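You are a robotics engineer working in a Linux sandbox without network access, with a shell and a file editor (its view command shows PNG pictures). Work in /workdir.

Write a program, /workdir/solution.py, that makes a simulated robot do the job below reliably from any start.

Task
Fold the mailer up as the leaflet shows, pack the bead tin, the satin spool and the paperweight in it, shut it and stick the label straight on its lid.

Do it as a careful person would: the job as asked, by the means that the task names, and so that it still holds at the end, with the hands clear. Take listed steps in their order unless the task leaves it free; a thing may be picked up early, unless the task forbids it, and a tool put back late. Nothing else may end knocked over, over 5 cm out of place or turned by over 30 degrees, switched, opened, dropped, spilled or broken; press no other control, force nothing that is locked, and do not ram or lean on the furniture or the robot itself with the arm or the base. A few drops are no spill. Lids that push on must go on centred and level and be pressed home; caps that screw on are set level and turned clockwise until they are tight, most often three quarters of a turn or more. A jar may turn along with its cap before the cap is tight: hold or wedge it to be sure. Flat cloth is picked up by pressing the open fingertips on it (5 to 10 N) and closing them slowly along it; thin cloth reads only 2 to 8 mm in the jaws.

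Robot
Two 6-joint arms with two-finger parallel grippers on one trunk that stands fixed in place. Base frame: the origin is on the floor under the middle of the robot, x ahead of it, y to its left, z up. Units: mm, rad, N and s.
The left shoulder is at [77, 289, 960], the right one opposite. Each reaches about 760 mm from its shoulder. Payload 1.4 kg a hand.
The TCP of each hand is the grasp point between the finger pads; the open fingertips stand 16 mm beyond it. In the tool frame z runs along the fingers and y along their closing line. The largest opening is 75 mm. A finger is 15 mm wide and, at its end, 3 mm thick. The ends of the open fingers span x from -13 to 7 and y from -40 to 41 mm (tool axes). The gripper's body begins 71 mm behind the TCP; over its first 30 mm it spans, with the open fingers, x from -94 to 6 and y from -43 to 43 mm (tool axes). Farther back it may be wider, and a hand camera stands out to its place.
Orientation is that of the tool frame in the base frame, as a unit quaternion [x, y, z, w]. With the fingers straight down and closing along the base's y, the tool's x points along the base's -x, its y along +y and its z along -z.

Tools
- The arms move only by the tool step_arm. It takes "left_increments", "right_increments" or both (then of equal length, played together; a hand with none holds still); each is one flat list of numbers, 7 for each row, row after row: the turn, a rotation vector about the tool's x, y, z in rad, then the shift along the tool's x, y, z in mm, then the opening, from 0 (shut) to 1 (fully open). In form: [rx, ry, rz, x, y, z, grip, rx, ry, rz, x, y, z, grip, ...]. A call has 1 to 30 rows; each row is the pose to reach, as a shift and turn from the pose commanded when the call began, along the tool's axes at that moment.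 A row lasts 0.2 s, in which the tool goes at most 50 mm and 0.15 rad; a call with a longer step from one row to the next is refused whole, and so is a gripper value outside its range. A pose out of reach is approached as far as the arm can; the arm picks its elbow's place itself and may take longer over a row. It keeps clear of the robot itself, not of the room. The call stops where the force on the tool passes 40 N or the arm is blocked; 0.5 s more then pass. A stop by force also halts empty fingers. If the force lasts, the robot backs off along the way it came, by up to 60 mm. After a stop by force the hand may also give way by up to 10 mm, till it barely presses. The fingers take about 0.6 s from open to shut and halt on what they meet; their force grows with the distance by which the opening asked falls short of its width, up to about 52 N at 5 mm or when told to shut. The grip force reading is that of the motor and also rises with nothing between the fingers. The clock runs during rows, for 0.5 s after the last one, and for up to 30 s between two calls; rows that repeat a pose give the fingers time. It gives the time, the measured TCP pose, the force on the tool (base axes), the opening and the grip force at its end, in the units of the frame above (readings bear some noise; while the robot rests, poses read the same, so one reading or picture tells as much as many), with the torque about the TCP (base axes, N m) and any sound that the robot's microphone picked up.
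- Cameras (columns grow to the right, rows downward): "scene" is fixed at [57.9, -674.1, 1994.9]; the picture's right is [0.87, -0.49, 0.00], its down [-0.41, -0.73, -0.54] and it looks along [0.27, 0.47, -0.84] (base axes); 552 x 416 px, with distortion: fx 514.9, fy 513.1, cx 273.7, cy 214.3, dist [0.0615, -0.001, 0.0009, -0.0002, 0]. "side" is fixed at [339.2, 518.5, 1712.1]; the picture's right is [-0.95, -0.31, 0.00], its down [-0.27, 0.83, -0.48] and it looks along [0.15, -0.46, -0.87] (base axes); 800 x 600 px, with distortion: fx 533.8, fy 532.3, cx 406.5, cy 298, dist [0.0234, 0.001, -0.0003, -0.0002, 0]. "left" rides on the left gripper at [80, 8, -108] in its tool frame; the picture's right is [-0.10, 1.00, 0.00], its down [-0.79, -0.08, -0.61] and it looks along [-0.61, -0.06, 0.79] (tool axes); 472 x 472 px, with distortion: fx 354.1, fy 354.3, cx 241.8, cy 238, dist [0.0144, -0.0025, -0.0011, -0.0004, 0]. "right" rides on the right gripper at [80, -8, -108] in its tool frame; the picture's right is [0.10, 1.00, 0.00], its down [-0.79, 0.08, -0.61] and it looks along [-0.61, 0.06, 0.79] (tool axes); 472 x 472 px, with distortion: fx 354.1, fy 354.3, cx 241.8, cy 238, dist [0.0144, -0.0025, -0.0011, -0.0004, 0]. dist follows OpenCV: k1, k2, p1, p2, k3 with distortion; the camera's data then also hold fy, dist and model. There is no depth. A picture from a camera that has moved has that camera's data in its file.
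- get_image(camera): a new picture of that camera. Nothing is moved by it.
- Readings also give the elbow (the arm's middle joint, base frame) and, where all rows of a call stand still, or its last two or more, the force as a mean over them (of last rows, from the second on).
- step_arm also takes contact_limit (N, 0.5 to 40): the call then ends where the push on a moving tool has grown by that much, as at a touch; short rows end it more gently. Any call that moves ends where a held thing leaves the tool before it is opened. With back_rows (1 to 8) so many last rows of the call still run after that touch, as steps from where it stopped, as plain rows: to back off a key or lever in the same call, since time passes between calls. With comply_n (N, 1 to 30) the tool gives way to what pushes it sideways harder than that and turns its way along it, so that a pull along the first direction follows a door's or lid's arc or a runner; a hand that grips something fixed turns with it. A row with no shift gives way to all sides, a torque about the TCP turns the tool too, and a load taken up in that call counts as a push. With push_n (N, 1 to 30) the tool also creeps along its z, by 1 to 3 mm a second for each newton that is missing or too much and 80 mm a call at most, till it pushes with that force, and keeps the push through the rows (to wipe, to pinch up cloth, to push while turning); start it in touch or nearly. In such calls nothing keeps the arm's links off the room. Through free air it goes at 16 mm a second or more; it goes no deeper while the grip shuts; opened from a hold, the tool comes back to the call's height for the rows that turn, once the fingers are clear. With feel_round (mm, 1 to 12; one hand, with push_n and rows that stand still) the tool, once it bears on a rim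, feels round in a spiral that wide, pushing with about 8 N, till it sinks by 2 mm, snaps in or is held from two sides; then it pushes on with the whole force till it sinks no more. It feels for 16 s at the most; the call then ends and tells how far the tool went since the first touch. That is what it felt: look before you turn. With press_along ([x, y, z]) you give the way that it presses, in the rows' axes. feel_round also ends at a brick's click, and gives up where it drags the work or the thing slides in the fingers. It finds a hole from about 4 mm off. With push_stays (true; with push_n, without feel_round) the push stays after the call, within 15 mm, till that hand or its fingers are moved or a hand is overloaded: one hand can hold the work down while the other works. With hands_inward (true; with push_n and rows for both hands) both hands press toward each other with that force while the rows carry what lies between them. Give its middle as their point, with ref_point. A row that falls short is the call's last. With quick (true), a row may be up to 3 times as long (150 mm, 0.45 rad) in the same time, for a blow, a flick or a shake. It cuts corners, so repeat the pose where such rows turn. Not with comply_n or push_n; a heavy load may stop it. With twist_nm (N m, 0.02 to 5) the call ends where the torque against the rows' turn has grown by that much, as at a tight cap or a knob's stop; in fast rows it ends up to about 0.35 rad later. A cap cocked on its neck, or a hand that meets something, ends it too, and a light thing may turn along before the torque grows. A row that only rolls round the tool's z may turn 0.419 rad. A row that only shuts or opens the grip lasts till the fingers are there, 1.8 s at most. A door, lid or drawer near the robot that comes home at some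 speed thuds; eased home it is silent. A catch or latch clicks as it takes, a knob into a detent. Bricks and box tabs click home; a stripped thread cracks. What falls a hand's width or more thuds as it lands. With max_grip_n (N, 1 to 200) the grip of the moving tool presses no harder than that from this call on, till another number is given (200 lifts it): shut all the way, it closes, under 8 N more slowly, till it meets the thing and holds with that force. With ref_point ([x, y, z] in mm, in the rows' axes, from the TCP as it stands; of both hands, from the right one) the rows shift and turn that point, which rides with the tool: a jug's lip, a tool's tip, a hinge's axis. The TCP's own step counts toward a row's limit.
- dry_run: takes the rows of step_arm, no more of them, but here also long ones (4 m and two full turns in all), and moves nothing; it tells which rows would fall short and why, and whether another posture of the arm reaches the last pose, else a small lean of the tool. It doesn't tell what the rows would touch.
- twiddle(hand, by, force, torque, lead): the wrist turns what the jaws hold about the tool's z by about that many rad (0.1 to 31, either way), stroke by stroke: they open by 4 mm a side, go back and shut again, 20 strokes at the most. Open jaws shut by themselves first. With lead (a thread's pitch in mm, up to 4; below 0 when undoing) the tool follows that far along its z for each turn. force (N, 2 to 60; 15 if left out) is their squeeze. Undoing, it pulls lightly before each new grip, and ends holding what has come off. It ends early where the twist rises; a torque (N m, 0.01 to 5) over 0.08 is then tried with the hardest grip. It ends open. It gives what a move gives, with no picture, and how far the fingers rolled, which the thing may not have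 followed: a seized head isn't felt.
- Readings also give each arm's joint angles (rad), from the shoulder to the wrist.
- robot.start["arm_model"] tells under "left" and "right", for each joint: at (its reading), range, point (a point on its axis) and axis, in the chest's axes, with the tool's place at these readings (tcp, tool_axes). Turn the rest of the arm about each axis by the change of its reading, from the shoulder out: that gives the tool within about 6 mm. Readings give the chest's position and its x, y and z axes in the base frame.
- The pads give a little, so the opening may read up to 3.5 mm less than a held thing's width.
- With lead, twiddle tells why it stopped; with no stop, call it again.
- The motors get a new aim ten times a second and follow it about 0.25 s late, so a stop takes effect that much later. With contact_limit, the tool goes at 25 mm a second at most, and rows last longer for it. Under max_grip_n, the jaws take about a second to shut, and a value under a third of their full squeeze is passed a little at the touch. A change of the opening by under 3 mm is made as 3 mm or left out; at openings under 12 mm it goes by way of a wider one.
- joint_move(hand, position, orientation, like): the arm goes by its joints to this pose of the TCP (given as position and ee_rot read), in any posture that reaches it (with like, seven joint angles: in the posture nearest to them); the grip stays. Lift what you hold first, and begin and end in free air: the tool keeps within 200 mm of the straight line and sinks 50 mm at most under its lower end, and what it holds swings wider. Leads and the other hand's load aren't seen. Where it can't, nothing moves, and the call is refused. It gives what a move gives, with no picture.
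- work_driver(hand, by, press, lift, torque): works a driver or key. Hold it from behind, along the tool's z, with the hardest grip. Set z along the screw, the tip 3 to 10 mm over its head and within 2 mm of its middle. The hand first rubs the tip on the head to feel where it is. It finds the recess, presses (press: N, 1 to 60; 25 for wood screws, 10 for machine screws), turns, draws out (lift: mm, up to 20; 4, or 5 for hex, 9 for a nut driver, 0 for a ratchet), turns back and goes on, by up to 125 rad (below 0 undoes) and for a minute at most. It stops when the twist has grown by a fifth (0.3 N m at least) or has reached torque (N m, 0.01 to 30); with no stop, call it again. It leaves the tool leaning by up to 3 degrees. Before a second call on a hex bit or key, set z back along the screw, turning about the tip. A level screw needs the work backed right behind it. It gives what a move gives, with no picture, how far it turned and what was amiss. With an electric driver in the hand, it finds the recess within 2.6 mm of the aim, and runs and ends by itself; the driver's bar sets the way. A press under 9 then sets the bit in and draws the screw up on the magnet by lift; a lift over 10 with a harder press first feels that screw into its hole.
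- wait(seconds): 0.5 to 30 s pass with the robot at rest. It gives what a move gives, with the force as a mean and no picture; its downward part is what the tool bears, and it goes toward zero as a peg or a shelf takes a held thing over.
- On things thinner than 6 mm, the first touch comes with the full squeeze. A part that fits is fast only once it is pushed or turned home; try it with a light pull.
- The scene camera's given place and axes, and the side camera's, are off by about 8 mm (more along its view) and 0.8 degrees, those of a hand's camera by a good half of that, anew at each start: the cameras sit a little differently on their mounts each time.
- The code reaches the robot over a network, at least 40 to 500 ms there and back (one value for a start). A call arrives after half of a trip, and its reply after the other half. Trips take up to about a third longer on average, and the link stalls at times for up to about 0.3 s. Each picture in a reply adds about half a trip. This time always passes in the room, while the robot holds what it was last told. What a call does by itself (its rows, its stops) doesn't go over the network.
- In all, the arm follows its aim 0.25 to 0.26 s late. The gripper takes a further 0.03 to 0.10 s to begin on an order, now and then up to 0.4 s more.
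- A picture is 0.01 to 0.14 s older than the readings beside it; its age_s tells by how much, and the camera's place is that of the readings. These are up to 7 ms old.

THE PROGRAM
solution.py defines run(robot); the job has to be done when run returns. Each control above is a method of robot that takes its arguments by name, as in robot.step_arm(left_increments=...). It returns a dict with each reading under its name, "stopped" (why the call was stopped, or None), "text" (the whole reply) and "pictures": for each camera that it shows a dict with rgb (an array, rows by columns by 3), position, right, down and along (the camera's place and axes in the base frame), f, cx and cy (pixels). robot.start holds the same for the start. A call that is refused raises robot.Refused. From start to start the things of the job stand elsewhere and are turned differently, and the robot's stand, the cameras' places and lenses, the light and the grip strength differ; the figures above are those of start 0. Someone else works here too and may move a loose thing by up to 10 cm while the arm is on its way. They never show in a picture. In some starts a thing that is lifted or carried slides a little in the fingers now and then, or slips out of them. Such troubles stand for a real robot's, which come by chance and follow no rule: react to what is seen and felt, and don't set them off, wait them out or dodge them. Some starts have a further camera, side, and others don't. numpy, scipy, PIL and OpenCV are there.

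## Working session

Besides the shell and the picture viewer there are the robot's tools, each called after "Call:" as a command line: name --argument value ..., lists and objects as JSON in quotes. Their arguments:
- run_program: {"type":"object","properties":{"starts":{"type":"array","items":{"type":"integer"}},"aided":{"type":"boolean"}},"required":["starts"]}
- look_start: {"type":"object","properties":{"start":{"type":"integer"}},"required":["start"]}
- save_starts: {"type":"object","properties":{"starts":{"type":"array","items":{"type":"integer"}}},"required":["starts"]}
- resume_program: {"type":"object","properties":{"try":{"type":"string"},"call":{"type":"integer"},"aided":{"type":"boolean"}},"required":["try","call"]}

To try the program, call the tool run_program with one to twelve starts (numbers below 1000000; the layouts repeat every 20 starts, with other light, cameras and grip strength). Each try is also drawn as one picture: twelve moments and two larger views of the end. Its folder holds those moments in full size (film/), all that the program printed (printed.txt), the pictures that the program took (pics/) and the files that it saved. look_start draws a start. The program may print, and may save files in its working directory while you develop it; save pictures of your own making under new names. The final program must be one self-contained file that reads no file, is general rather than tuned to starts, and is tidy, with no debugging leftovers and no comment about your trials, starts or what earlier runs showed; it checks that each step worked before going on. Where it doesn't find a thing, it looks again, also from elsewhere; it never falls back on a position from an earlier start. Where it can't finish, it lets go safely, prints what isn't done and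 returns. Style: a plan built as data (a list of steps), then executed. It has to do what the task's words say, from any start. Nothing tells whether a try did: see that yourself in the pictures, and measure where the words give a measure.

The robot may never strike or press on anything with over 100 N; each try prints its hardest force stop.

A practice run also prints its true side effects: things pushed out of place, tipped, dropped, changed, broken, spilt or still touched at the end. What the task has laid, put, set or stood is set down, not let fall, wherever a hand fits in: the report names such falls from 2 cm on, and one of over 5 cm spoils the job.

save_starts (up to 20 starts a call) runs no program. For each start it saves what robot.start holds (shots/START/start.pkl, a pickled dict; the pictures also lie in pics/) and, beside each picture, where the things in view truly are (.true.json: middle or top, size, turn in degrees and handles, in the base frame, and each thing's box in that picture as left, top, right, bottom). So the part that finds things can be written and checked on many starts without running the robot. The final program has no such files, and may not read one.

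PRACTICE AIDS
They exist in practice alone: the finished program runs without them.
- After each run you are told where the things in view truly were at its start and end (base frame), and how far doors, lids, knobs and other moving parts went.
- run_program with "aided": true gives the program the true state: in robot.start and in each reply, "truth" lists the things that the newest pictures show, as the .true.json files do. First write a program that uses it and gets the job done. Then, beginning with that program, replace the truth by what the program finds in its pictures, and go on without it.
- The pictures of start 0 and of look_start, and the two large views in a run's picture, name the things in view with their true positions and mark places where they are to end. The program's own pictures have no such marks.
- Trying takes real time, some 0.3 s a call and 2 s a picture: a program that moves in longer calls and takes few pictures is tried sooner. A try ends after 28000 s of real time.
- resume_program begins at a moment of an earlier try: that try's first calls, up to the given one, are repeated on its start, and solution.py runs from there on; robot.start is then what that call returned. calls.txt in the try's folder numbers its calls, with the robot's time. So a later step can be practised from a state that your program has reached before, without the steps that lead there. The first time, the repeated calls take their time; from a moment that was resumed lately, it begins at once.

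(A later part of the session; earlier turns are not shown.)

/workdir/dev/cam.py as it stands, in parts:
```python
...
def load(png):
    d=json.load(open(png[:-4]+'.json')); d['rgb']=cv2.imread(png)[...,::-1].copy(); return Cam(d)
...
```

```bash
cd /workdir && cat src/55_shift.py src/70_pack.py src/75_lid.py src/78_label.py src/90_run.py; cat dev/help.py; cat build.sh sum.sh lg.sh
```

```text
    def best_key(self, options, touching, other_rows=[]):
        """Of these (arm, key, cost), the one with most room at the key and on the way to it: (cost, arm, key)."""
        best = (np.inf,)
        for arm in self.arms:
            mine = [(key, cost) for a, key, cost in options if a is arm]
            if mine:
                rows, joints = self.key_rows(arm, [key.backed(up) for up in (0, 45) for key, _ in mine])
                room = np.min([100 * joints, *self.room(arm, rows, None, touching, other_rows).values()], axis=0).reshape(2, -1).min(axis=0)
                costs = 18 - np.minimum(room, 18) + [cost for _, cost in mine]
                best = min(best, (costs.min(), arm, mine[costs.argmin()][0]), key=lambda b: b[0])
        LOG('  best_key', round(best[0], 1), best[1].name, (self.box.inv() * best[2].pose).p, (self.box.inv() * best[2].pose).R.T.ravel())
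        return best

    def reach(self, arm, key):
        """Bring the fingertips to a key along the fingers, having made up for what they miss by just before it."""
        self.make_way(arm)
        self.travel(arm, key.backed(45).pose, key.opening)
        self.move(arm, key.backed(10).pose, key.backed(10).pose, step=10)
        key = key.aimed(key.backed(10).pose.p - arm.pose.p)
        self.move(arm, key.pose, key.pose, step=4)
        return key

    # ------------------------------------------------------------ shifting the mailer

    def free_place(self, x, y, yaw):
        """The pose nearest to this one to which the mailer can be slid with room round it, and stays on the table."""
        poses = panel_poses(Pose(), self.angles)
        points = np.vstack([poses[name](np.c_[rim + (np.roll(rim, 1, axis=0) - rim) * t, np.zeros(len(rim))])
                            for name in PANELS for rim in [np.array(PANELS[name][3])] for t in (0, 0.33, 0.67)])
        places = [flat(x + dx, v, yaw) for dx in range(-70, 51, 10) for v in range(-120, 261, 10)]
        moved = np.array([[self.box.towards(place, t)(points) for t in (0, 0.3, 0.6, 1)] for place in places])
        gaps = np.min([thing.distance(moved).min(axis=2) for thing in self.things.values()], axis=0)
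        costs = [((place.p[0] - x) / 14) ** 2 + ((place.p[1] - y) / 50) ** 2 + max(0, 66 - self.edge.inv()(place.p)[0]) ** 2 / 10 for place in places]
        costs += np.maximum(0, 28 - gaps[:, 3]) ** 2 / 20 + np.maximum(0, np.minimum(gaps[:, 0], 8) - gaps.min(axis=1)) ** 2
        return places[np.argmin(costs)]

    def shift(self, target):
        """Slide the mailer to a place, in the way that leaves more room. A way that has failed counts as tighter."""
        flaps = max(abs(self.angles[side + " outer wall"]) + abs(self.rolled(side)) for side in SIDES)
        ways = [way for way, possible in ((self.slide, flaps < 20), (self.drag, self.angles["front wall"] > 60)) if possible]
        cost, action, way = min([(cost + 8 * self.tries[way.__name__], action, way) for way in ways for cost, action in [way(target)]],
                                key=lambda option: option[0], default=(np.inf, None, None))
        LOG(' shift', target.p[:2], round(target.yaw), way and way.__name__, round(cost))
        if cost > 40:
            raise Failed("the hands cannot slide the mailer")
        self.stirred = {"floor"}
        self.tries[way.__name__] += 1
        action()
        self.box = target
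        self.look()
        if self.near(target):
            self.tries[way.__name__] = 0

    def slide(self, target):
        """Slide the mailer over the table, with two fingertips on each of its side flaps."""
        def go():
            for arm, grip in keys.items():
                self.pin(arm, Key(start * grip, PINS[1]), 6)
            count = 2 + int(max(np.linalg.norm((target * grip).p - (start * grip).p) for grip in keys.values()) / 4)
            ways = {arm: [start.towards(target, t) * grip for t in np.linspace(0, 1, count)] for arm, grip in keys.items()}
            self.play({arm: arm.line(Press(2.5 * unit(way[-1].p - way[0].p) - 6 * Z), *way, way[-1]) for arm, way in ways.items()})
            for _ in range(3):
                lags = {arm: ((target * grip).p - arm.pose.p) * vec(1, 1, 0) for arm, grip in keys.items()}
                if np.linalg.norm(list(lags.values()), axis=1).max() > 3:
                    self.play({arm: arm.line(*[arm.goal.shifted(lag)] * 2, step=4) for arm, lag in lags.items()})
            self.play({arm: arm.line(Press(-6 * Z), *[Pose((*arm.pose.p[:2], arm.goal.p[2]), arm.goal.R)] * 2, step=5) for arm in self.arms})
            self.box = target
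            for arm in self.arms:
                self.unpin(arm, Key(arm.goal, PINS[1]))
                self.leave(arm)

        start, keys, cost = self.box, {}, 0
        for arm in self.arms:
            grips = [Pose((0, arm.side * y, CARD + 6 * abs(R[2, 0])), R) for y in (115, 135, 180, 200) for yaw in range(-120, 121, 15)
                     for R in (hand(yaw) @ turn(Y, lean) for lean in (0, 15, -15, 30))]
            rooms = []
            for self.box in (target, start):
                rows, joints = self.key_rows(arm, [Key(self.box * grip, PINS[1]).backed(up) for up in (0, 45) for grip in grips])
                rooms += [joints * 100, *self.room(arm, rows, touching=[n for n in PANELS if "wall" in n and arm.name in n], other_rows=[]).values()]
                centres, radii = arm_balls(arm, rows)
                rooms.append((arm.side * self.box.inv()(centres)[..., 1] - radii)[:, :-8].min(axis=1) - 10)
            room = np.minimum(np.reshape(rooms, (-1, len(grips))).min(axis=0), 20)
            best = np.argmax(room - [10 * grip.R[2, 2] + 0.02 * abs(grip.p[1]) for grip in grips])
            keys[arm], cost = grips[best], max(cost, 18 - room[best])
        return cost, go

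    def drag(self, target):
        """Slide the mailer by its front wall or, once it is shut, with two fingertips on its lid."""
        def go():
            at = self.reach(arm, key).pose
            end = target * start.inv() * at
            self.move(arm, Press(-5 * Z) if shut else 0.0, *[at] * 5); show(self, 'pinched', arm)
            self.move(arm, end, end, end, step=6, swing=2); show(self, 'dragged', arm)
            self.box = target
            end = Pose((*arm.pose.p[:2], end.p[2]), end.R)
            self.move(arm, Press(), key.opening, *[end] * 3, end.shifted(-45 * end.R[:, 2]), step=10)
            self.leave(arm)

        start, shut, options = self.box, self.angles["lid"] > 75, []
        touching = ["lid" if shut else "front wall"]
        for arm in self.arms:
            on_lid = [Key(start * Pose((0, 0, WALL + 6 * abs(R[2, 0])), R), PINS[0]) for yaw in range(-90, 91, 30) for R in (hand(yaw), hand(yaw) @ turn(Y, -15))]
            keys, self.box = on_lid if shut else [key for key, _ in self.pinches(arm, "front wall")], target
            rows, joints = self.key_rows(arm, [Key(target * start.inv() * key.pose, key.opening) for key in keys])
            later, self.box = np.min([100 * joints, *self.room(arm, rows, None, touching, []).values()], axis=0), start
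            options += [(arm, key, 10 * (1 + key.pose.R[2, 2]) + 2 * max(0, 10 - room)) for key, room in zip(keys, later)]
        cost, arm, key = self.best_key(options, touching)
        return cost, go

    # ------------------------------------------------------------ packing

    def grasp_key(self, name):
        """The Key in which the right hand takes a thing by its sides, leaning so that it will fit into the mailer."""
        item = self.items[name]
        keys = [(self.right, Key(Pose(item.p - 12 * Z, hand(yaw) @ STOOP), OPENING), abs(yaw - 90 - self.box.yaw) / 60)
                for yaw in wrap(item.yaw + np.arange(0, 360, 90 if name == "paperweight" else 15))]
        return self.best_key(keys, [name, "board"])[2]

    def see_item(self, name, near):
        self.settle()
        return find_solid(self.view("right"), name, ITEMS[name], ITEM, near, range(-45, 45, 10) if name == "paperweight" else [0])

    def pick(self, name):
        """Go over a thing, and look till it is where the hand is headed for. Then lift it."""
        arm = self.right
        self.find_items(self.cameras)
        for _ in range(4):
            before = self.items[name]
            self.travel(arm, self.grasp_key(name).backed(60).pose, OPENING)
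            self.note_item(name, self.see_item(name, before))
            if np.linalg.norm(self.items[name].p - before.p) < 10 and abs(wrap(self.items[name].yaw - before.yaw, 90)) < 15:
                break
        key = self.reach(arm, self.grasp_key(name)); show(self, 'at', arm)
        self.move(arm, 0.0, *[key.pose] * 7, max_grip_n=20); show(self, 'grip', arm)
        if not 42 < arm.opening < 54:
            raise Failed(f"the fingers have not got the {name} squarely")
        arm.load = 28.0
        del self.things[name]
        self.move(arm, key.pose.shifted(70 * Z), step=12); show(self, 'up', arm)

    def pack(self, name, y, layer):
        """Take a thing from the board and set it down in the mailer."""
        def put():
            self.pick(name)
            self.travel(arm, over)
            near, width = place.shifted(12 * Z), arm.opening
            self.move(arm, rim, near, near, step=8); show(self, 'over', arm)
            down = place.shifted(near.p - arm.pose.p)
            self.move(arm, down, down.shifted(-3 * Z), down.shifted(-3 * Z), step=3); show(self, 'down', arm)
            arm.load = 0.0
            self.move(arm, width + 9, *[arm.goal] * 3, down.shifted(rim.p - place.p), over, OPENING, over, over, step=10, max_grip_n=200); show(self, 'out', arm)
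            self.done.add(name); items_in_box(self)
            self.leave(arm)

        arm, place = self.right, self.box * Pose((-2, y, CARD + ITEM * layer + 6), hand(90) @ STOOP)
        rim, over = place.shifted((64 - ITEM * layer) * Z), place.shifted(self.box.R @ vec(-10, 0, 82 - ITEM * layer))
        room = self.rate(arm, [Key(pose, 56) for pose in (place, place.towards(rim, 0.5), rim, over)], ["floor"])
        LOG('  place', room)
        return 16 - min(16, room[0]), put

    # ------------------------------------------------------------ shutting

    def fold_tuck(self):
        places = [(arm, "tuck", (267, arm.side * y)) for arm in self.arms for y in (0, 25)]
        return self.push(places, "tuck", 130, "lid", ((24, 1), (24, -1), (0, 0)), down=3)

    def fold_wing(self, side):
        """Push at the wing's foot, where that does not tip the lid."""
        s, wing = 1 if side == "left" else -1, side + " lid wing"
        places = [(getattr(self, side), wing, (x, s * y)) for x, y in ((150, 114), (156, 119))]
        return self.push(places, wing, 171, "front wall", ((24, 1), (24, -1), (0, 0)), lambda a, load: {"lid": self.angles["lid"] + load * np.interp(a, (20, 100, 150), (6, 0, -2))}, dwell=1 if self.angles[wing] < 60 else 8, down=6)

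    def shut_keys(self, y, yaw):
        """Take the fold between lid and tuck flap in the open jaws, swing it down so that the flap passes inside the front
        wall, and then press the lid home with the rear finger."""
        low, bent, tucked, keys = self.angles["lid"], self.angles["tuck"], 118, []
        states = [(low, a, 12, 0) for a in np.linspace(bent - 10, tucked, 6)]
        states += [(a, tucked, np.interp(a, (15, 55), (12, 20)), 0) for a in np.linspace(low, 70, 3 + int((70 - low) / 6))[1:]]
        states += [(70, 105, 14, 4), (70, 105, 8, 8), (70, 105, 3, 14), (71, 104, 0, 24), (74, 102, 0, 24), (78, 100, 0, 24), (84, 95, 0, 24), (90, 90, 0, 24), (92, 90, 0, 24)]
        for lid, tuck, lean, wider in states:
            poses = panel_poses(self.box, {**self.angles, "lid": lid, "tuck": tuck})
            R = self.box.R @ turn(Y, -lean) @ hand(yaw)
            back, on_lid, on_tuck = R[:, 1] * np.sign(R[:, 1] @ self.box.R[:, 0]), poses["lid"].R[:, 2], poses["tuck"].R[:, 2]
            if not wider:
                front = poses["tuck"]((221.5 + 42, y, 0))
                opening = max((front - poses["lid"].p) @ on_lid / -(back @ on_lid), (poses["lid"]((222.5, y, 0)) - front) @ back)
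                opening += np.interp(tuck, (95, tucked), (6, 0))
                rear, grasp = front + opening * back, (poses["lid"].inv()(front + opening * back), opening)
                bending = max(0, tuck - bent) / (peak_for(bent) - bent) * strength("tuck") / 42
                force = bending * on_tuck + np.interp(lid - low, (0, 10, 50), (0, 3, 4)) * on_lid
            else:
                rear, opening = poses["lid"](grasp[0]), min(72, grasp[1] + wider)
                force = np.interp(lid, (70, 84, 92), (3.5, 5, 10)) * on_lid
            keys.append(Key(Pose(rear - opening / 2 * back, R), opening, Press(force), {"lid": lid, "tuck": tuck}))
            keys[-1].firm = lid == 70 and not wider
        keys[-3].peak = True
        return [keys[0].backed(20)] + keys + [keys[-1].backed(5), keys[-1].backed(50)]

    def shut(self):
        def close():
            self.stirred = {"lid", "tuck", "left lid wing", "right lid wing"}
            self.make_way(arm)
            self.travel(arm, keys[0].pose, keys[0].opening)
            off = self.track(arm, keys[1:-4])
            self.follow(arm, [key.aimed(off) for key in keys[-4:-2] + keys[-3:-2] * 4]); show(self, 'pressed', arm)
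            self.follow(arm, keys[-2:], step=7); show(self, 'off')
            self.angles.update(lid=90, tuck=90)
            self.leave(arm)

        options = [(arm, self.shut_keys(y * arm.side, yaw)) for arm in self.arms for y in (0, 15) for yaw in (-90, 90)]
        costs = [16 - min(16, self.rate(arm, keys, ["lid", "tuck"])[0]) for arm, keys in options]
        LOG('  shut', np.round(costs))
        arm, keys = options[int(np.argmin(costs))]
        return min(costs), close

    # ------------------------------------------------------------ labelling

    def label_key(self):
        """How well, and in what Key, the left hand can take the label by its free end and lay it on the lid."""
        arm, lid = self.left, self.box * Pose((0, 0, WALL + CARD))
        grips = [Pose((-15 - 13 * cosd(pitch), 0, 13 * sind(pitch)), turn(Y, pitch - 90) @ hand(yaw) @ turn(Y, spin))
                 for pitch in (20, 27, 34, 41, 48) for yaw in (-90, 90) for spin in range(-60, 61, 15)]
        rows, joints = self.key_rows(arm, [Key(lid * grip.shifted(d), 0) for d in ((-40, 0, 12), (0, 0, 0), (12, 0, 45), (12, 0, 85)) for grip in grips])
        later = np.min([100 * joints, *self.room(arm, rows, touching=LID_PANELS).values()], axis=0).reshape(4, -1).min(axis=0)
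        later = np.minimum(later, 100 * arm.posture([self.items["label"] * grip.shifted((20, 0, 85)) for grip in grips])[1])
        options = [(arm, Key(self.items["label"] * grip, 56), -12 * grip.R[2, 2] + 8 * abs(grip.R[1, 2]) + 2 * max(0, 8 - room)) for grip, room in zip(grips, later)]
        return self.best_key(options, ["feeder"])[::2]

    def peel(self):
        """Pinch the label's free end and lift it off its feeder. Tells where the fingertips hold it."""
< truncated lines 232-296 >
...inewidth=200)
RESUME = None
PARTS = 3
def LOG(*a):
    print(*a, file=open('log.txt', 'a'))
class Proxy:
    def __init__(s, r, n=0):
        s.r, s.n, s.start, s.Refused = r, n, r.start, r.Refused; s.mark = 0; s.truth = {}; s.fresh = set(); s.note(r.start); s.npic = 0
    def note(s, r):
        if 'truth' in r:
            s.fresh = {t['name'] for t in r['truth']}
            for t in r['truth']: s.truth[t['name']] = dict(t, seen=s.n)
    def __getattr__(s, k):
        def f(*a, **kw):
            r = getattr(s.r, k)(*a, **kw); s.n += 1; s.note(r)
            if k == 'get_image': s.lastpic = r
            if 'text' in r:
                odd = [l for l in r['text'].split('\n') if l and not l.startswith(('t:', 'left_', 'right_', 'chest', 'left joints', 'right joints', 'taken', 'stops so far'))]
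                if odd or r.get('stopped'): LOG('   call', s.n, odd, r.get('stopped'))
            return r
        return f
def _plain(o):
    if isinstance(o, Pose): return ('__pose', o.p, o.R)
    if isinstance(o, Camera): return None
    if isinstance(o, Slab): return ('__slab', _plain(vars(o)))
    if isinstance(o, dict): return {k: _plain(v) for k, v in o.items() if not isinstance(k, Arm)}
    if isinstance(o, list): return [_plain(v) for v in o]
    return o
def _rich(o):
    if isinstance(o, tuple) and len(o) == 2 and isinstance(o[0], str) and o[0] == '__slab':
        b = Slab.__new__(Slab); vars(b).update(_rich(o[1])); return b
    if isinstance(o, tuple) and len(o) == 3 and isinstance(o[0], str) and o[0] == '__pose': return Pose(o[1], o[2])
    if isinstance(o, dict): return {k: _rich(v) for k, v in o.items()}
    if isinstance(o, list): return [_rich(v) for v in o]
    return o
def state(j):
    return dict(n=j.robot.n, job=_plain({k: v for k, v in vars(j).items() if k not in ('robot', 'reply', 'left', 'right', 'arms')}), arms=[_plain(vars(a)) for a in j.arms])
def ckpt(j, name):
    pickle.dump(state(j), open(f'ck_{name}.pkl', 'wb')); LOG('== ckpt', name, 'call', j.robot.n, 't', j.reply['t'])
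def load_state(j, S):
    j.arms = []
    for d in S['arms']:
        a = Arm.__new__(Arm); a.wrench = np.zeros(6); a.load = 0.0; vars(a).update(_rich(d)); j.arms.append(a)
    j.angles = dict.fromkeys(PANELS, 0.0); j.things = {}; j.down = 0; j.middle = 80
    j.left, j.right = j.arms; vars(j).update(_rich(S['job']))
def begin(robot):
    if RESUME is None:
        j = Job(Proxy(robot)); j.resumed = False; return j
    S = pickle.loads(zlib.decompress(base64.b64decode(RESUME)))
    j = Job.__new__(Job); j.robot = Proxy(robot, S['n']); load_state(j, S); j.resumed = True
    j.reply = robot.start if 't' in robot.start else {'t': 0}
    return j
SHORT = {'left': 'L', 'right': 'R', 'front': 'f', 'back': 'b', 'wall': 'w', 'ear': 'e', 'outer': 'o', 'inner': 'i', 'top': 't', 'lid': 'lid', 'wing': 'wg'}
def hinges(j):
    T = j.robot.truth
    if 'mailer' not in T: return ''
    m = T['mailer']
    return "M%.0f,%.0f,%.0f" % tuple(m['centre']) + f" {m['yaw']+90:.0f} t{m['tilt']} " + ' '.join(''.join(SHORT.get(w, w) for w in n.split()[1:]) + f"={t['now']:.1f}" for n, t in T.items() if 'now' in t and n in j.robot.fresh and changed(n, t['now']))
_was = {}
def changed(n, v):
    if abs(v - _was.get(n, 0)) < .9: return False
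    _was[n] = v; return True
def show(j, tag, *arms):
    if tag == 'off': j.robot.mark = j.robot.n
    s = ''
    for a in arms:
        B = j.box.inv(); s += f" {a.name[0]} at{B(a.pose.p)} err{B.R @ (a.pose.p - a.goal.p)} felt{B.R @ a.felt} op{a.opening}"
    LOG(f'{j.robot.n} {tag}{s} | {hinges(j)}'.replace('[ ', '[').replace('  ', ' '))
def snap(j, tag, *names):
    out = []
    for n in names or ('side',):
        c = j.picture(n); im = c.rgb
        if n in j.fixed:
            u, v = c.at(j.fixed[n]).project(j.box((30, 0, 50))); r = c.focal[0] * 260 / np.linalg.norm(j.fixed[n].p - j.box.p); k = 236 / r
            im = cv2.warpAffine(im, np.array([[k, 0, 236 - k * u], [0, k, 236 - k * v]]), (472, 472), flags=cv2.INTER_CUBIC)
        cv2.imwrite(f's{j.robot.n:03d}_{tag}_{n}.png', im[..., ::-1]); out.append(c)
    LOG(f'{j.robot.n} snap {tag} | {hinges(j)}')
    return out
def run(robot):
    j = begin(robot)
    try:
        experiment(j)
    except Exception:
        LOG(traceback.format_exc()[-900:]); print('EXC')
def tru(j, name):
    return j.robot.truth['mailer ' + name]['now']
def sync(j):
    """box pose from the truth (the model's frame is off the true one by a fixed pose)"""
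    m = j.robot.truth['mailer']; T = flat(*m['centre'][:2], m['yaw'] + 90)
    if not hasattr(j, 'off'): j.off = j.box * T.inv()
    j.box = j.off * T
    for n, t in j.robot.truth.items():
        if 'now' in t and t['seen'] >= j.robot.mark: j.angles[n[7:].replace(' flap', '').replace('lid tuck','tuck')] = t['now']
def slide_to(j, x, y, yaw):
    for _ in range(3):
        sync(j); T = j.off * flat(x, y, yaw); D = j.box.inv() * T
        if np.linalg.norm(D.p) < 12 and abs(D.yaw) < 4: break
        j.slide(T)
        if MOCK: break
    sync(j)
MOCK = False
LAYOUTS = [([473, 375, -3], [479, -275, -8]), ([316, 414, -6], [378, -198, 14]), ([380, 499, 4], [388, -188, 157]), ([433, 442, -23], [382, -226, 15]), ([407, 473, -7], [390, -173, 14]), ([422, 376, -17], [450, -258, 9]), ([467, 346, -11], [420, -302, 3]), ([371, 490, 2], [297, -200, -4]), ([314, 480, -26], [359, -187, -12]), ([464, 511, -30], [463, -103, 0]), ([373, 363, 13], [370, -294, 8]), ([374, 392, -7], [361, -253, 2]), ([413, 430, 10], [455, -244, 155]), ([498, 459, -29], [474, -177, 18]), ([408, 413, -17], [398, -209, 16]), ([474, 324, 5], [427, -343, 0]), ([389, 331, 23], [328, -302, 4]), ([381, 425, 34], [303, -222, -16]), ([432, 378, -24], [430, -289, 3]), ([338, 528, -5], [374, -119, 7])]
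def true_things(j, n):
    f, b = LAYOUTS[n % 20]; off = getattr(j, 'off', Pose())
    j.things = dict(feeder=block(off * flat(*f), 62, 62, 76), board=block(off * flat(*b), 130, 60, 28))
def pname(n): return n[7:].replace(' flap', '')
def sync(j):
    m = j.robot.truth['mailer']; T = flat(*m['centre'][:2], m['yaw'] + 90)
    if not hasattr(j, 'off'): j.off = j.box * T.inv()
    j.box = j.off * T
    seen = {pname(n): t for n, t in j.robot.truth.items() if 'now' in t and t['seen'] >= j.robot.mark}
    for n, t in seen.items(): j.angles[n] = t['now']
    def up(n): return [] if n == 'floor' else [n] + up(PANELS[n][0])
    miss = sorted({p for n in seen for p in up(n)} - set(seen))
    if miss:
        def f(v):
            P = panel_poses(T, {**j.angles, **dict(zip(miss, v))}); out = [(v - [j.angles[k] for k in miss]) * .05]
            for n, t in seen.items():
                o = np.array(PANELS[n][3]); out.append(P[n]((*(o.min(0) + o.max(0)) / 2, 1.1)) - t['centre'])
            return np.concatenate(out)
        j.angles.update(zip(miss, least_squares(f, [j.angles[k] for k in miss], loss='soft_l1').x))
    LOG('  state', ' '.join(''.join(SHORT.get(w, w) for w in n.split()) + f"={a:.0f}" + '?' * (n not in seen) for n, a in j.angles.items() if abs(a) > 3))
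def S(j,tag,ck=False,**mock):
    snap(j,tag); sync(j)
    if MOCK: j.angles.update({k.replace('_',' '):v for k,v in mock.items()})
    if ck: ckpt(j,tag)
DEEP=False
def adopt(j, n):
    j.robot.n = n
    if not MOCK: j.read(j.robot.start)
    for a in j.arms:
        if not MOCK: a.sent, a.aim, a.grip = a.tcp, a.q.copy(), a.opening / 75
        a.wrench = np.zeros(6)

def true_items(j):
    T = j.robot.truth
    if MOCK: T = {t['name']: t for t in __import__('json').load(open('/workdir/shots/14/pics/000_scene.true.json'))['things']}
    j.items = {n: j.off * flat(*T[n]['centre'][:2], T[n]['yaw'], T[n]['foot_top_z'][1]) for n in ('bead tin', 'satin spool', 'paperweight', 'label') if n in T}
def items_in_box(j):
    T = j.robot.truth
    if not MOCK: LOG('  items', [(n, j.box.inv()(j.off(T[n]['centre'])), T[n]['yaw'], T[n]['tilt']) for n in ('bead tin', 'satin spool', 'paperweight', 'label') if n in j.robot.fresh])
def zoom(j, tag, at, r=110, *names):
    for n in names or ('side',):
        c = j.picture(n); u, v = c.at(j.fixed[n]).project(at); k = 236 / (c.focal[0] * r / np.linalg.norm(j.fixed[n].p - at))
        cv2.imwrite(f's{j.robot.n:03d}_{tag}_{n}.png', cv2.warpAffine(c.rgb, np.array([[k, 0, 236 - k * u], [0, k, 236 - k * v]]), (472, 472), flags=cv2.INTER_CUBIC)[..., ::-1])
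    label_state(j, tag)
def label_state(j, tag):
    if not MOCK and 'label' in j.robot.fresh:
        t = j.robot.truth['label']; LOG('  label', tag, {k: v for k, v in t.items() if k not in ('name', 'box', 'seen')}, 'in box', j.box.inv()(j.off(t['centre'])), round(t['yaw'] + 90 + j.off.yaw - j.box.yaw, 1))
def look(j, arm, target, d, pitch, yaw):
    R = hand(yaw) @ turn(Y, pitch); M = arm.true_mount()
    j.travel(arm, Pose(np.array(target, float) - R @ (M.p + d * M.R[:, 2]), R), 75); j.settle()

# ---- final-architecture helpers
JOB = None
PARTS = 99
def solid_error(name, pose):
    T = JOB.robot.truth if JOB else {}
    if name not in T or not hasattr(JOB, 'off'): return ''
    t = T[name]; P = JOB.off.inv() * pose
    return 'err', P.p[:2] - t['centre'][:2], round(wrap(P.yaw - t['yaw'], 90), 1)
def true_state(j):
    k = copy.copy(j); k.angles = dict(j.angles); sync(k); j.off = k.off
    return k.box, k.angles
TRUST = False
SEE = getattr(Job, 'estimate', None)
def nm(n): return ''.join(SHORT.get(w, w) for w in n.split())
def dev_estimate(j, cameras):
    aided = 'mailer' in j.robot.truth
    j.looks = getattr(j, 'looks', 0) + 1
    D = dict(prior=state(j), cams=[(n, j.robot.n - len(cameras) + 1 + i, c.pose.p, c.pose.R) for i, (n, c) in enumerate(zip(('left', 'right', *j.fixed), cameras))])
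    if aided:
        mark = j.robot.n - len(cameras) + 1; m = j.robot.truth['mailer']; box = j.off * flat(*m['centre'][:2], m['yaw'] + 90)
        T = {pname(n): t['now'] for n, t in j.robot.truth.items() if 'now' in t and t['seen'] >= mark}
        D.update(box=(box.p, box.R), angles={**j.angles, **T}, truth=j.robot.truth, mark=mark)
    if not MOCK:
        pickle.dump(D, open(f'look_{j.looks:02d}.pkl', 'wb')); SEE(j, cameras)
    else: mock_effects(j)
    LOG('  state', ' '.join(f"{nm(n)}={a:.0f}" for n, a in j.angles.items() if abs(a) > 3))
    if aided:
        d = box.inv() * j.box; odd = [f"{nm(n)}!{a:.0f}" for n, a in T.items() if abs(j.angles[n] - a) > (3.5 if n in ('front wall', 'back wall') else 7) and not ('top' in n or 'inner' in n)]
        for s in SIDES:
            a, b = T.get(s + ' wall top'), T.get(s + ' inner wall')
            if a is not None and b is not None and (abs(a + b - j.rolled(s)) > 12 or a + b > 150 and a < 78): odd.append(f"{nm(s)}roll!{a:.0f}+{b:.0f}")
        if np.linalg.norm(d.p[:2]) > 4 or abs(d.yaw) > 2: odd.append(f"box!{d.p[0]:.0f},{d.p[1]:.0f},{d.yaw:.0f}")
        if m['tilt'] > 3: odd.append(f"tilt{m['tilt']}")
        if odd: LOG('  seen', *odd)
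    LOG(f'  look {j.looks} call {j.robot.n} box', j.box.p[:2], round(j.box.yaw), 'cpu', round(__import__('time').process_time()), __import__('time').strftime('%M:%S'))
    st = j.stirred; j.stirred = set(); pickle.dump(state(j), open(f'ck_{j.looks}.pkl', 'wb')); j.stirred = st
Job.estimate = dev_estimate
def mock_effects(j):
    A = j.angles
    for n in A: A[n] = np.float64(A[n]) + (.01 if n != 'floor' else 0)
    for n in j.stirred - {'floor'}:
        if n in ('front wall', 'back wall') and A[n] > 80: A[n] = 90
        if 'ear' in n and A[n] < 60: A[n] = 0
        if 'ear' in n and A[n] > 60: A[n] = 86
    if 'lid' in j.stirred and A['lid'] < 80: A['lid'] = 0
_find_blank = Job.find_blank
def dev_find_blank(j):
    out = _find_blank(j)
    if 'mailer' in j.robot.truth:
        m = j.robot.truth['mailer']; j.off = j.box * flat(*m['centre'][:2], m['yaw'] + 90).inv(); LOG(' off', j.off(m['centre']) - m['centre'], round(j.off.yaw, 1))
    return out
Job.find_blank = dev_find_blank
def zoom(j, tag, at, r=110, *names):
    if MOCK or not ZOOM: return
    for n in names or [list(j.fixed)[-1]]:
        c = j.view(n); u, v = c.project(at); k = 236 / (c.focal[0] * r / np.linalg.norm(c.pose.p - at))
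        cv2.imwrite(f's{j.robot.n:03d}_{tag}_{n}.png', cv2.warpAffine(c.rgb, np.array([[k, 0, 236 - k * u], [0, k, 236 - k * v]]), (472, 472), flags=cv2.INTER_CUBIC)[..., ::-1])
    label_state(j, tag)
ZOOM = True
def whole(j, until=None):
    global JOB
    JOB = j
    j.stage = getattr(j, 'stage', 0); j.tries = Counter(j.tries)
    if j.resumed: j.cameras = j.views()
    for j.stage in range(j.stage, len(PLAN)):
        if PLAN[j.stage].name == until: break
        try: j.work([PLAN[j.stage]])
        except (Unfinished, Failed) as e:
            LOG('STOP', e); print('STOP', e); j.let_go(); return
    LOG('END cpu', round(__import__('time').process_time())); print('END', sum(j.tries.values()), 'tries', j.reply['t'])
#!/bin/bash
# build.sh exp.py [run checkpoint] : library + dev helpers + experiment
cd /workdir; cat src/[0-8]*.py dev/help.py "$1" > solution.py
if [ -n "$2" ]; then python3 - "$2" "$3" >> solution.py <<'P'
import sys,pickle,base64,zlib,glob
f=glob.glob(f'runs/{sys.argv[1]}*/ck_{sys.argv[2]}.pkl');assert len(f)==1,f
b=open(f[0],'rb').read();print('\nRESUME =',repr(base64.b64encode(zlib.compress(b))))
print('resume',f[0].split('/')[1],'call',pickle.loads(b)['n'],file=sys.stderr)
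P
fi
python3 -m py_compile solution.py
#!/bin/bash
# sum.sh run : one line a step
cd /workdir; for d in $(ls -d runs/$1* 2>/dev/null || echo $1); do echo "== $d"; python3 - $d <<'P'
import sys,re
out=[];cur=None
for l in open(sys.argv[1]+'/log.txt'):
    l=l.rstrip()
    if l.startswith('##'):
        cur=[re.sub(r' call ','@',l[3:]).replace('the ','').replace('fold in ','').replace(' 0@','@'),[], '']; out.append(cur); prev=globals().get('st',{})
    elif cur is None: continue
    elif l.startswith('  option'): cur[1].append('c'+l.split()[-1].split('.')[0])
    elif l.startswith(' shift'): cur[1].append(l.split()[-2][:2].upper())
    elif 'heard' in l: cur[1].append('<'+l.split('heard:')[1].split("'")[0].strip()[:30]+'>')
    elif l.startswith(('!!','STOP','   travel','END','Traceback','  seen')) or 'Error' in l: cur[1].append(re.sub(r' +',' ',l.strip()).replace('seen ','')[:110])
    elif l.startswith('  state'):
        st=dict((k,int(v.rstrip('?'))) for k,v in (w.split('=') for w in l.split()[1:]))
        cur[2]=' '.join(f'{k}={st.get(k,0)}' for k in {**prev,**st} if abs(st.get(k,0)-prev.get(k,0))>2)
print('; '.join(f"{a} {' '.join(b)} > {c}" for a,b,c in out[int(__import__('os').environ.get('F',1)):]))
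P
done
#!/bin/bash
# lg.sh rundir pattern [lines] : the log of one step
cd /workdir; d=$(ls -d runs/$1* | head -1); awk -v p="$2" '/^##/{on=($0~p)} on' $d/log.txt | grep -vE "call [0-9]+ \[.stops so far[^]]*\] None" | sed -E "s/np.float64//g; s/([0-9]\.[0-9])[0-9]{4,}/\1/g; s/,74[0-9] (-?[0-9]+) t0/ \1/; s/ op0.0//; s/\[ +/[/g; s/  +/ /g" | grep -vE "${X:-^ (look|lag|slide)}" | cut -c1-${W:-190} | head -${3:-40}
```

```bash
cd /workdir && sed -n 12,200p src/78_label.py; cat src/90_run.py; cat src/32_model.py; cat dev/mock.py
```

```text
        options = [(arm, Key(self.items["label"] * grip, 56), -12 * grip.R[2, 2] + 8 * abs(grip.R[1, 2]) + 2 * max(0, 8 - room)) for grip, room in zip(grips, later)]
        return self.best_key(options, ["feeder"])[::2]

    def peel(self):
        """Pinch the label's free end and lift it off its feeder. Tells where the fingertips hold it."""
        self.find_feeder(self.cameras)
        arm, label, key = self.left, self.items["label"], self.label_key()[1]
        grip = label.inv() * key.pose
        key = self.reach(arm, key); show(self, 'at', arm); zoom(self, 'at', label.p)
        self.move(arm, 0.0, *[key.pose] * 6); show(self, 'shut', arm); zoom(self, 'shut', label.p)
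        LOG('  held', label.inv()(arm.pose.p), grip.p, grip.R[:, 2])
        self.move(arm, key.pose.shifted(label.R @ vec(8, 0, 40)), key.pose.shifted(label.R @ vec(20, 0, 85)), step=4); show(self, 'up', arm); zoom(self, 'up', label.p)
        return grip

    def dab_key(self, x, arms):
        """How well, by which hand and in what Key two fingertips can best bear on the lid."""
        keys = [(arm, Key(self.box * Pose((x, 0, WALL + CARD + 6 * abs(R[2, 0])), R), 30), 5 * (1 + R[2, 2]) + abs(yaw) / 30)
                for arm in arms for yaw in (-90, -45, 0, 45, 90) for lean in (0, 15, -15, 30, -30) for R in [hand(yaw) @ turn(Y, lean)]]
        return self.best_key(keys, ["lid"], None if len(arms) == 1 else [])

    def lay(self, grip):
        """Set the label's far end on the lid, let the rest down after it, and hold it there while the left hand lets go."""
        def at(a, up=0):
            return self.box * grip.shifted((60 - 60 * cosd(a), 0, WALL + CARD + up + 60 * sind(a)))

        arm, slope = self.left, np.degrees(np.arccos(abs(grip.R[2, 1]))) + 7
        arm.load = 55.0
        self.travel(arm, at(slope, 45))
        arm.load = 0.0
        self.move(arm, *[at(slope, 12)] * 2, step=5); show(self, 'over', arm); zoom(self, 'over', self.box((0, 0, 65)))
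        off = at(slope, 12).p - arm.pose.p
        self.move(arm, *[at(a).shifted(off) for a in (*np.linspace(slope, 0, 5), 0)], step=3); show(self, 'lay', arm); zoom(self, 'lay', self.box((0, 0, 65)), 110, 'right', *self.fixed)
        pin = self.dab_key(18, [self.right])[2]
        self.pin(self.right, pin, 8); show(self, 'pin', self.right); zoom(self, 'pin', self.box((0, 0, 65)))
        here = arm.goal
        self.move(arm, 14, *[here] * 4, *[here.shifted(self.box.R @ vec(-d, 0, 4 + d / 5)) for d in (15, 40)], step=3); show(self, 'out', arm); zoom(self, 'out', self.box((0, 0, 65)))
        self.leave(arm)
        self.unpin(self.right, pin)
        self.leave(self.right)
        self.done.add("label")

    def lay_label(self):
        return self.label_key()[0], lambda: self.lay(self.peel())

    def press_label(self):
        def dab():
            for x in (30, 0, -30):
                self.pin(arm, key.shifted(x * self.box.R[:, 0]), 10); show(self, 'dab', arm)
                self.unpin(arm, key)
            self.leave(arm); zoom(self, 'end', self.box((0, 0, 65)))
            self.done.add("label pressed")

        cost, arm, key = self.dab_key(0, self.arms)
        return cost, dab


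def run(robot):
    job = Job(robot)
    for i, step in enumerate(PLAN):
        try:
            job.work([step])
        except (Unfinished, Failed, robot.Refused) as trouble:
            job.let_go()
            print(f"Stopped: {trouble}. Not done: {'; '.join(step.name for step in PLAN[i:])}.")
            return
    print("The mailer is folded, packed, shut and labelled.")


def panel_table():
    """Each panel, parents first: (parent, the middle of its crease, the bearing it lies out along, its outline)."""
    def both(*half):
        return [*half, *[(x, -y) for x, y in half[::-1]]]

    panels = {"floor": (None, (0, 0), 0, both((-HALF_X, HALF_Y), (HALF_X, HALF_Y))),
              "front wall": ("floor", (-HALF_X, 0), 180, both((-117.4, 86), (-HALF_X, 86))),
              "back wall": ("floor", (HALF_X, 0), 0, both((HALF_X, 86), (117, 86))),
              "lid": ("back wall", (117, 0), 0, both((117, 77.5), (221.5, 77.5))),
              "tuck": ("lid", (221.5, 0), 0, both((221.5, 72.7), (265, 72.5), (278.5, 58)))}
    ear = [(56.5, EAR_Y), (115, EAR_Y), (114, 108.6), (99.1, 135.1), (57, 135.1)]
    wing = [(118, WING_Y), (122.2, 92), (129.4, 103), (138.7, 113), (162.8, 131), (196.1, 131), (215.5, WING_Y)]
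    for side, s in (("left", 1), ("right", -1)):
        for name, parent, (x, y), outline in (
                ("front ear", "front wall", (-85.5, EAR_Y), [(-x, y) for x, y in ear]),
                ("back ear", "back wall", (85.5, EAR_Y), ear),
                ("outer wall", "floor", (0, HALF_Y), [(-55.8, HALF_Y), (-55.8, 151.3), (55.8, 151.3), (55.8, HALF_Y)]),
                ("wall top", side + " outer wall", (0, 151.3), [(-53, 151.3), (-52, 158), (52, 158), (53, 151.3)]),
                ("inner wall", side + " wall top", (0, 158), [(-51.6, 158), (-48.6, 219.4), (48.6, 219.4), (51.6, 158)]),
                ("lid wing", "lid", (170, WING_Y), wing)):
            panels[f"{side} {name}"] = (parent, (x, s * y), s * 90, [(x, s * y) for x, y in outline])
    return panels


PANELS = panel_table()
HINGES = list(PANELS)[1:]
CORNERS = {name: np.c_[outline, np.full(len(outline), CARD / 2)] for name, (*_, outline) in PANELS.items()}
# Each crease's frame in the flat blank: x runs out along the panel, y along the crease.
CREASES = {name: flat(*middle, bearing, CARD / 2) for name, (_, middle, bearing, _) in PANELS.items()}
SIDES = {"left": 1, "right": -1}
LID_PANELS = ["lid", "tuck", "front wall", "left lid wing", "right lid wing"]
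COVER = [(117, 76), (265, 73), (278.5, 58), (278.5, -58), (265, -73), (117, -76)]     # the lid with its flap unfolded


def strength(name):
    """The moment at which a crease yields, in N mm."""
    outline = CREASES[name].inv()(CORNERS[name])
    return 1.3 * np.ptp(outline[outline[:, 0] < 3, 1])


def rest_after(peak):
    """Card springs back: where a crease rests after it has been folded this far."""
    return 0.575 * (peak - 10)


def peak_for(rest):
    return 10 + rest / 0.575


def panel_poses(box, angles):
    """For each panel, the pose that takes the flat blank's points to where that panel has them. The floor's own angle is
    that by which the lid's weight has tipped it."""
    poses = {"floor": box * hinge(HALF_X * X, Y, angles["floor"])}
    for name in HINGES:
        poses[name] = poses[PANELS[name][0]] * hinge(CREASES[name].p, -CREASES[name].R[:, 1], angles[name])
    return poses


# ---------------------------------------------------------------- keeping clear

class Slab:
    """A convex outline with a thickness, as something to keep clear of."""

    def __init__(self, pose, outline, low, high):
        corners = np.array(outline, float)
        normals = unit((np.roll(corners, -1, axis=0) - corners) @ np.array([[0, -1.0], [1, 0]]))
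        self.normals = normals * np.sign(((corners - corners.mean(axis=0)) * normals).sum(axis=1))[:, None]
        self.pose, self.offsets, self.low, self.high = pose, (corners * self.normals).sum(axis=1), low, high

    def distance(self, points):
        p = self.pose.R.T @ points.reshape(-1, 3).T - (self.pose.p @ self.pose.R)[:, None]
        across, up = (self.normals @ p[:2] - self.offsets[:, None]).max(axis=0), np.maximum(self.low - p[2], p[2] - self.high)
        return (np.sqrt(np.maximum(across, 0) ** 2 + np.maximum(up, 0) ** 2) + np.minimum(np.maximum(across, up), 0)).reshape(points.shape[:-1])


def block(pose, half_x, half_y, height):
    return Slab(pose, [(half_x, half_y), (half_x, -half_y), (-half_x, -half_y), (-half_x, half_y)], -50, height)


PLINTH = block(flat(-22, 0, 0), 200, 430, 128)      # the robot's own stand
TRUNK = block(flat(-60, 0, 0), 200, 400, 330)


HANDS = np.array([hand(yaw, lean, towards * 360 / count) for yaw in np.arange(-135, 136, 22.5)
                  for lean, count in ((0, 1), (17, 8), (34, 12), (50, 16), (66, 16)) for towards in range(count)])


STOOP = turn(Y, -18)                # leans a hand so that its body is over its fingertips


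@cache
def hand_balls(side):
    """Balls that fill a shut hand, from its fingertips: x, y, z, radius, and the share of the opening they move by."""
    balls = [(x, s * r, z, r, s / 2) for z, r, n in ((-13, 3.3, 3), (-23, 4.7, 3), (-35, 6.5, 3), (-49, 9, 3), (-63, 12, 3))
             for x in np.linspace(0.75 * z - 6 + r, 6 - r, n) for s in (-1, 1)]
    balls += [(x, s * 32, -85, 11, s / 8) for x in (-83, -55, -28, -1) for s in (-1, 0, 1)]
    balls += [(-44, 0, z, 30, 0) for z in (-120, -150)] + [(88, side * 8, -131, 21, 0), (55, side * 5, -118, 14, 0), (20, 0, -110, 16, 0)]
    return np.array(balls)


FINGER_BALLS = 30                                   # how many of them belong to the fingers
COARSE = np.r_[0, 1, 4, 5, 12, 13, 16, 17, 24:62]   # those that matter to the other arm


def arm_balls(arm, rows, sent=False):
    """Centres (row, ball, 3) and radii of the balls that fill a hand and its arm: as they are, or as commanded."""
    q = np.array([row[0] for row in rows])
    tip, R, joints, axes = arm.true_chain(q)
    if sent:
        tip, R, joints, axes = arm.chain(q + arm.give(q, np.array([row[2] for row in rows])))
        tip = tip + R @ TIP
    balls, openings = hand_balls(arm.side), OPENING * np.array([row[1] for row in rows])
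    local = balls[:, :3] + openings[:, None, None] * balls[:, 4:] * Y
    wrist = tip - R @ vec(44, 0, 182)
    links = [tip - R @ vec(0, 0, 5 if arm.load else 100), wrist, joints[:, 4], joints[:, 4] + 0.8 * (joints[:, 4] - wrist), (wrist + joints[:, 3]) / 2]
    links += [joints[:, a] + t * (joints[:, a - 1] - joints[:, a]) for a in (3, 2) for t in (0, 0.2, 0.4, 0.6, 0.8)]
    centres = np.concatenate([tip[:, None] + local @ R.swapaxes(1, 2), np.stack(links, axis=1)], axis=1)
    return centres, np.r_[balls[:, 3], arm.load, 32, 32, 42, 34, np.full(10, 40.0)]


def gap(mine, theirs):
    """For each row of one set of balls, the least gap to any row of another. Balls that add nothing are left out."""
    (centres, radii), (others, sizes) = [(c[:, COARSE], r[COARSE]) for c, r in (mine, theirs)]
    others = np.c_[others.reshape(-1, 3), np.tile(sizes, len(others))]
    others = others[np.unique((others / 9).round(), axis=0, return_index=True)[1]]
    gaps = (cdist(centres.reshape(-1, 3), others[:, :3]) - others[:, 3]).min(axis=1)
    return (gaps.reshape(centres.shape[:2]) - radii).min(axis=1)


def finger_edges(opening, side):
    """Points along the edges of one finger, from the middle between the fingertips, and the edges' directions."""
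    s = np.r_[np.arange(0, 30, 0.75), np.arange(30, 68, 2)]
    edges = np.array([np.c_[x, side * (opening / 2 + y), -s] for x in (6 + 0 * s, -6 - 0.75 * s) for y in (0 * s, 2.7 + 0.28 * s)])
    return np.stack([edges, unit(np.gradient(edges, axis=1))]).reshape(2, -1, 3)
# dry check of solution.py against a kinematic stand-in: python3 dev/mock.py [start]
import sys,pickle,os,shutil
MD=os.environ.get('MD','/tmp/mock'); os.makedirs(MD,exist_ok=True); os.chdir(MD)
for f in os.listdir('.'): os.remove(f)
exec(compile(open('/workdir/solution.py').read(),'solution.py','exec'))
class Mock:
    class Refused(Exception): pass
    def __init__(s,n):
        s.start=pickle.load(open(f'/workdir/shots/{n%20}/start.pkl','rb')); s.t=0
        s.arms=[Arm(s.start,k) for k in ('left','right')]
        if RESUME:
            j=Job.__new__(Job); load_state(j,pickle.loads(zlib.decompress(base64.b64decode(RESUME)))); s.arms=j.arms
        s.start.update(s.reply(),pictures=s.start['pictures'])
    def reply(s):
        r=dict(t=s.t,stopped=None,text='',pictures={})
        for a in s.arms:
            q=np.zeros(7); q[a.joints]=a.q; p,R,_,_=a.chain(a.q)
            r.update({a.name+'_position':p,a.name+'_ee_rot':Rotation.from_matrix(R).as_quat(),a.name+'_joint angles':q,a.name+'_opening':a.grip*75,a.name+'_contact_force':[0,0,0],a.name+'_finger_force':0})
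        return r
    def step_arm(s,**k):
        for a in s.arms:
            rows=k.get(a.name+'_increments')
            if rows is None: continue
            base=a.sent; rows=np.reshape(rows,(-1,7))
            for r in rows:
                T=base*Pose(r[3:6],exp_rot(r[:3]))
                def f(q):
                    p,R,_,_=a.chain(q); return np.r_[(p-T.p)/200,log_rot(R@T.R.T)]
                q0=a.qc if hasattr(a,'qc') else a.q
                a.qc=least_squares(f,q0).x; a.drift=np.clip(a.drift+(a.qc-q0)/.004,-1,1)
            a.q=a.qc-a.drift*STICTION; a.sent=T; a.grip=rows[-1,6]
        s.t+=.2*max(len(v)/7 for n,v in k.items() if n.endswith("increments"))+.5
        return s.reply()
    def wait(s,seconds): s.t+=seconds; return s.reply()
    def get_image(s,camera): return dict(text='',pictures={camera:s.start['pictures'][camera]})
MOCK=True
Arm.pose=property(lambda a:a.goal)
import json,glob
N=int(sys.argv[1]) if len(sys.argv)>1 else 14
T={}
for f in glob.glob(f'/workdir/shots/{N%20}/pics/*.true.json'):
    for t in json.load(open(f))['things']: T[t['name']]=t
def mock_set_up(j):
    def f():
        m=T['mailer']; j.box=flat(*m['centre'][:2],m['yaw']+90); fe,b=LAYOUTS[N%20]
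        j.edge=flat(j.box.p[0]-165,0,0); foot=flat(j.box(FLAT_EDGES[0])[:,0].max()+25,j.box.p[1],0)
        j.things={'leaflet':Slab(foot * Pose(R=turn(Y, -66)), [(-20, 260), (340, 260), (340, -260), (-20, -260)], -100, 4),'board':block(flat(*b),133,63,10),'feeder':block(flat(*fe),62,62,76)}
        for n in ITEMS: j.note_item(n,flat(*T[n]['centre'][:2],T[n]['yaw']))
        j.items['label']=flat(*fe,815)*Pose((-39,0,0)); j.done.add('set up')
    return 0,f
PLAN[0]=PLAN[0]._replace(way=mock_set_up)
Job.view=lambda j,n:Camera(j.robot.start['pictures'][n])
Job.find_items=Job.find_feeder=lambda j,c:None
Job.see_item=lambda j,n,near:near
_reply=Mock.reply
def reply(s):
    r=_reply(s)
    if s.arms[1].grip==0: r['right_opening']=48
    return r
Mock.reply=reply
import time; t0=time.time()
m=Mock(N); run(m)
L=open('log.txt').read() if os.path.exists('log.txt') else ''
print('mock',N,'t',round(m.t),'cpu',round(time.time()-t0), L[L.find('Traceback'):][-900:] if 'Traceback' in L or 'Error' in L or 'Failed' in L else 'ok')
```

```bash
cd /workdir && for d in runs/087*; do echo $d; grep "look .* cpu" $d/log.txt | awk '{print $2,$4,$(NF-1),$NF}' | sed -n '1p;5p;10p;15p;20p;$p' | tr '\n' ';'; echo; done; grep -h heard runs/090*/log.txt | head; nproc; ps aux | head -20 | cut -c1-150
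```

```text
runs/087_start20
1 89 8 58:18;5 187 50 02:03;10 292 95 06:29;15 400 142 11:37;20 491 185 15:04;43 917 354 29:43;
runs/087_start21
1 85 8 58:11;5 188 54 02:27;10 294 117 08:34;15 400 168 14:01;20 510 202 18:44;32 753 292 27:55;
runs/087_start23
1 84 10 58:06;5 184 51 02:13;10 290 99 07:15;15 396 157 13:00;20 506 216 18:40;27 576 252 20:57;
runs/087_start24
1 84 8 58:17;5 181 35 01:39;10 292 90 06:10;15 396 157 11:31;20 497 199 15:44;28 616 229 19:09;
runs/087_start25
1 88 8 58:12;5 191 47 02:25;10 301 106 07:30;15 404 171 13:02;20 506 221 17:29;39 882 440 34:07;
runs/087_start26
1 86 8 58:00;5 188 45 01:50;10 299 93 06:40;15 412 138 11:27;20 491 176 14:30;33 755 261 24:07;
   call 515 ['heard: click, click'] None
2
USER       PID %CPU %MEM    VSZ   RSS TTY      STAT START   TIME COMMAND
root         1  0.2  0.3  67284 14728 ?        S<Ll Dec26   1:54 /process_api --firecracker-init --addr 0.0.0.0:2024 --max-ws-buffer-size 32768 --bloc
root         2  0.0  0.0      0     0 ?        S    Dec26   0:00 [kthreadd]
root         3  0.0  0.0      0     0 ?        S    Dec26   0:00 [pool_workqueue_release]
root         4  0.0  0.0      0     0 ?        I<   Dec26   0:00 [kworker/R-rcu_gp]
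root         5  0.0  0.0      0     0 ?        I<   Dec26   0:00 [kworker/R-sync_wq]
root         6  0.0  0.0      0     0 ?        I<   Dec26   0:00 [kworker/R-kvfree_rcu_reclaim]
root         7  0.0  0.0      0     0 ?        I<   Dec26   0:00 [kworker/R-slub_flushwq]
root         8  0.0  0.0      0     0 ?        I<   Dec26   0:00 [kworker/R-netns]
root        10  0.0  0.0      0     0 ?        I<   Dec26   0:00 [kworker/0:0H-kblockd]
root        13  0.0  0.0      0     0 ?        I<   Dec26   0:00 [kworker/R-mm_percpu_wq]
root        14  0.0  0.0      0     0 ?        S    Dec26   0:00 [ksoftirqd/0]
root        15  0.0  0.0      0     0 ?        I    Dec26   0:04 [rcu_preempt]
root        16  0.0  0.0      0     0 ?        S    Dec26   0:00 [rcu_exp_par_gp_kthread_worker/0]
root        17  0.0  0.0      0     0 ?        S    Dec26   0:00 [rcu_exp_gp_kthread_worker]
root        18  0.0  0.0      0     0 ?        S    Dec26   0:00 [migration/0]
root        19  0.0  0.0      0     0 ?        I<   Dec26   0:00 [kworker/R-vmap_drain]
root        20  0.0  0.0      0     0 ?        I<   Dec26   0:00 [kworker/R-vmap_drain_helpers]
root        21  0.0  0.0      0     0 ?        S    Dec26   0:00 [cpuhp/0]
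root        22  0.0  0.0      0     0 ?        S    Dec26   0:00 [cpuhp/1]
```

```bash
cd /workdir && ls dev; ./sum.sh 087_start26 | cut -c1-2500; cat dev/ed.py; python3 - <<'P'
import json,glob
for n in range(20):
    T={}
    for f in glob.glob(f'shots/{n}/pics/*.true.json'):
        for t in json.load(open(f))['things']: T[t['name']]=t
    m=T['mailer']; print(n,[round(v) for v in m['centre'][:2]],round(m['yaw']+90),end='; ')
P
```

```text
cam.py
e1.py
e2.py
e3.py
e4.py
e5.py
e6.py
e7.py
ed.py
ev.py
feas.py
help.py
kfit.py
kin.py
layouts.pkl
lib0.py
lk.py
mock.py
mont.py
off.py
prim.py
shape.py
survey.py
x1.py
== runs/087_start26
start back wall@86 c6 SL > bw=33 Rbe=18; start front wall@136 c6 > fw=49; lift back wall@167 c3 > bw=61 Rbe=11; raise back wall@188 c10 > bw=94 Rbe=-26 lid=4 Lfe=-3 Lbe=-26; raise front wall@210 c2 > fw=75 Rfe=-8; raise front wall 1@234 c0 > fw=90 Rfe=-18; right back ear@256 c15 SL > bw=85 Rbe=85; left back ear@299 c992 c37 c12 SL > Lbe=85; right front ear@342 c7 SL > Rfe=93; left front ear@387 c4 > fw=83 Lfe=92; crease right side@412 c11 > Rwt=-4 Riw=35; square front wall@430 c0 > fw=89; square back wall@445 c74 c0 DR > bw=92 Rwt=14 Riw=13; roll right side@477 c14 DR Rroll!70+108 > bw=89 Rbe=90 Rwt=90 Riw=90 Row=90; lock right tabs@528 c2 Rroll!70+108 > ; crease left side@541 c14 DR Rroll!70+108 Rroll!70+108 > Lwt=-5 Liw=35; roll left side@573 c15 > bw=86 Lwt=57 Liw=58 Rbe=93 Row=51 Rwt=57 Riw=59 Low=52; roll left side 1@616 c20 c17 c17 c12 DR !! roll the left side the left hand cannot reach [343. -68. 827.] > ; roll left side 2@632 c12 DR !! roll the left side the card does not give way > fw=88 Rwt=53; roll left side 3@663 c19 c26 c18 c22 DR > fw=77 lid=0 Lwt=44 Liw=45 Riw=62; square front wall 1@710 c19 DR !! square the front wall the arm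 stopped short: stopped in row 10 (left hand): the arm was blocked (hand on so > fw=85 Rfe=95 Riw=65; roll left side 4@740 c19 c17 c21 c18 DR !! roll the left side the left hand cannot reach [343. -70. 828.] STOP could not roll the left side > fw=82
def sub(path, *pairs):
    s=open(path).read()
    if isinstance(pairs[0],str): pairs=list(zip(pairs[::2],pairs[1::2]))
    for a,b in pairs:
        assert s.count(a)==1,(path,a,s.count(a))
        s=s.replace(a,b)
    open(path,'w').write(s)
def between(path,a,b,new):
    s=open(path).read(); i=s.index(a); k=s.index(b,i) if b else len(s); open(path,'w').write(s[:i]+new+s[k:])
0 [403, 73] 19; 1 [327, 89] -9; 2 [299, 158] 11; 3 [370, 125] 1; 4 [371, 108] -12; 5 [456, 39] 20; 6 [431, 43] 18; 7 [324, 187] 12; 8 [362, 151] 37; 9 [413, 211] -7; 10 [388, 91] 36; 11 [301, 65] -5; 12 [449, 78] -31; 13 [462, 134] 2; 14 [356, 108] 2; 15 [443, -50] -18; 16 [310, 34] 26; 17 [321, 126] 15; 18 [426, 60] -21; 19 [303, 193] 33; 
```

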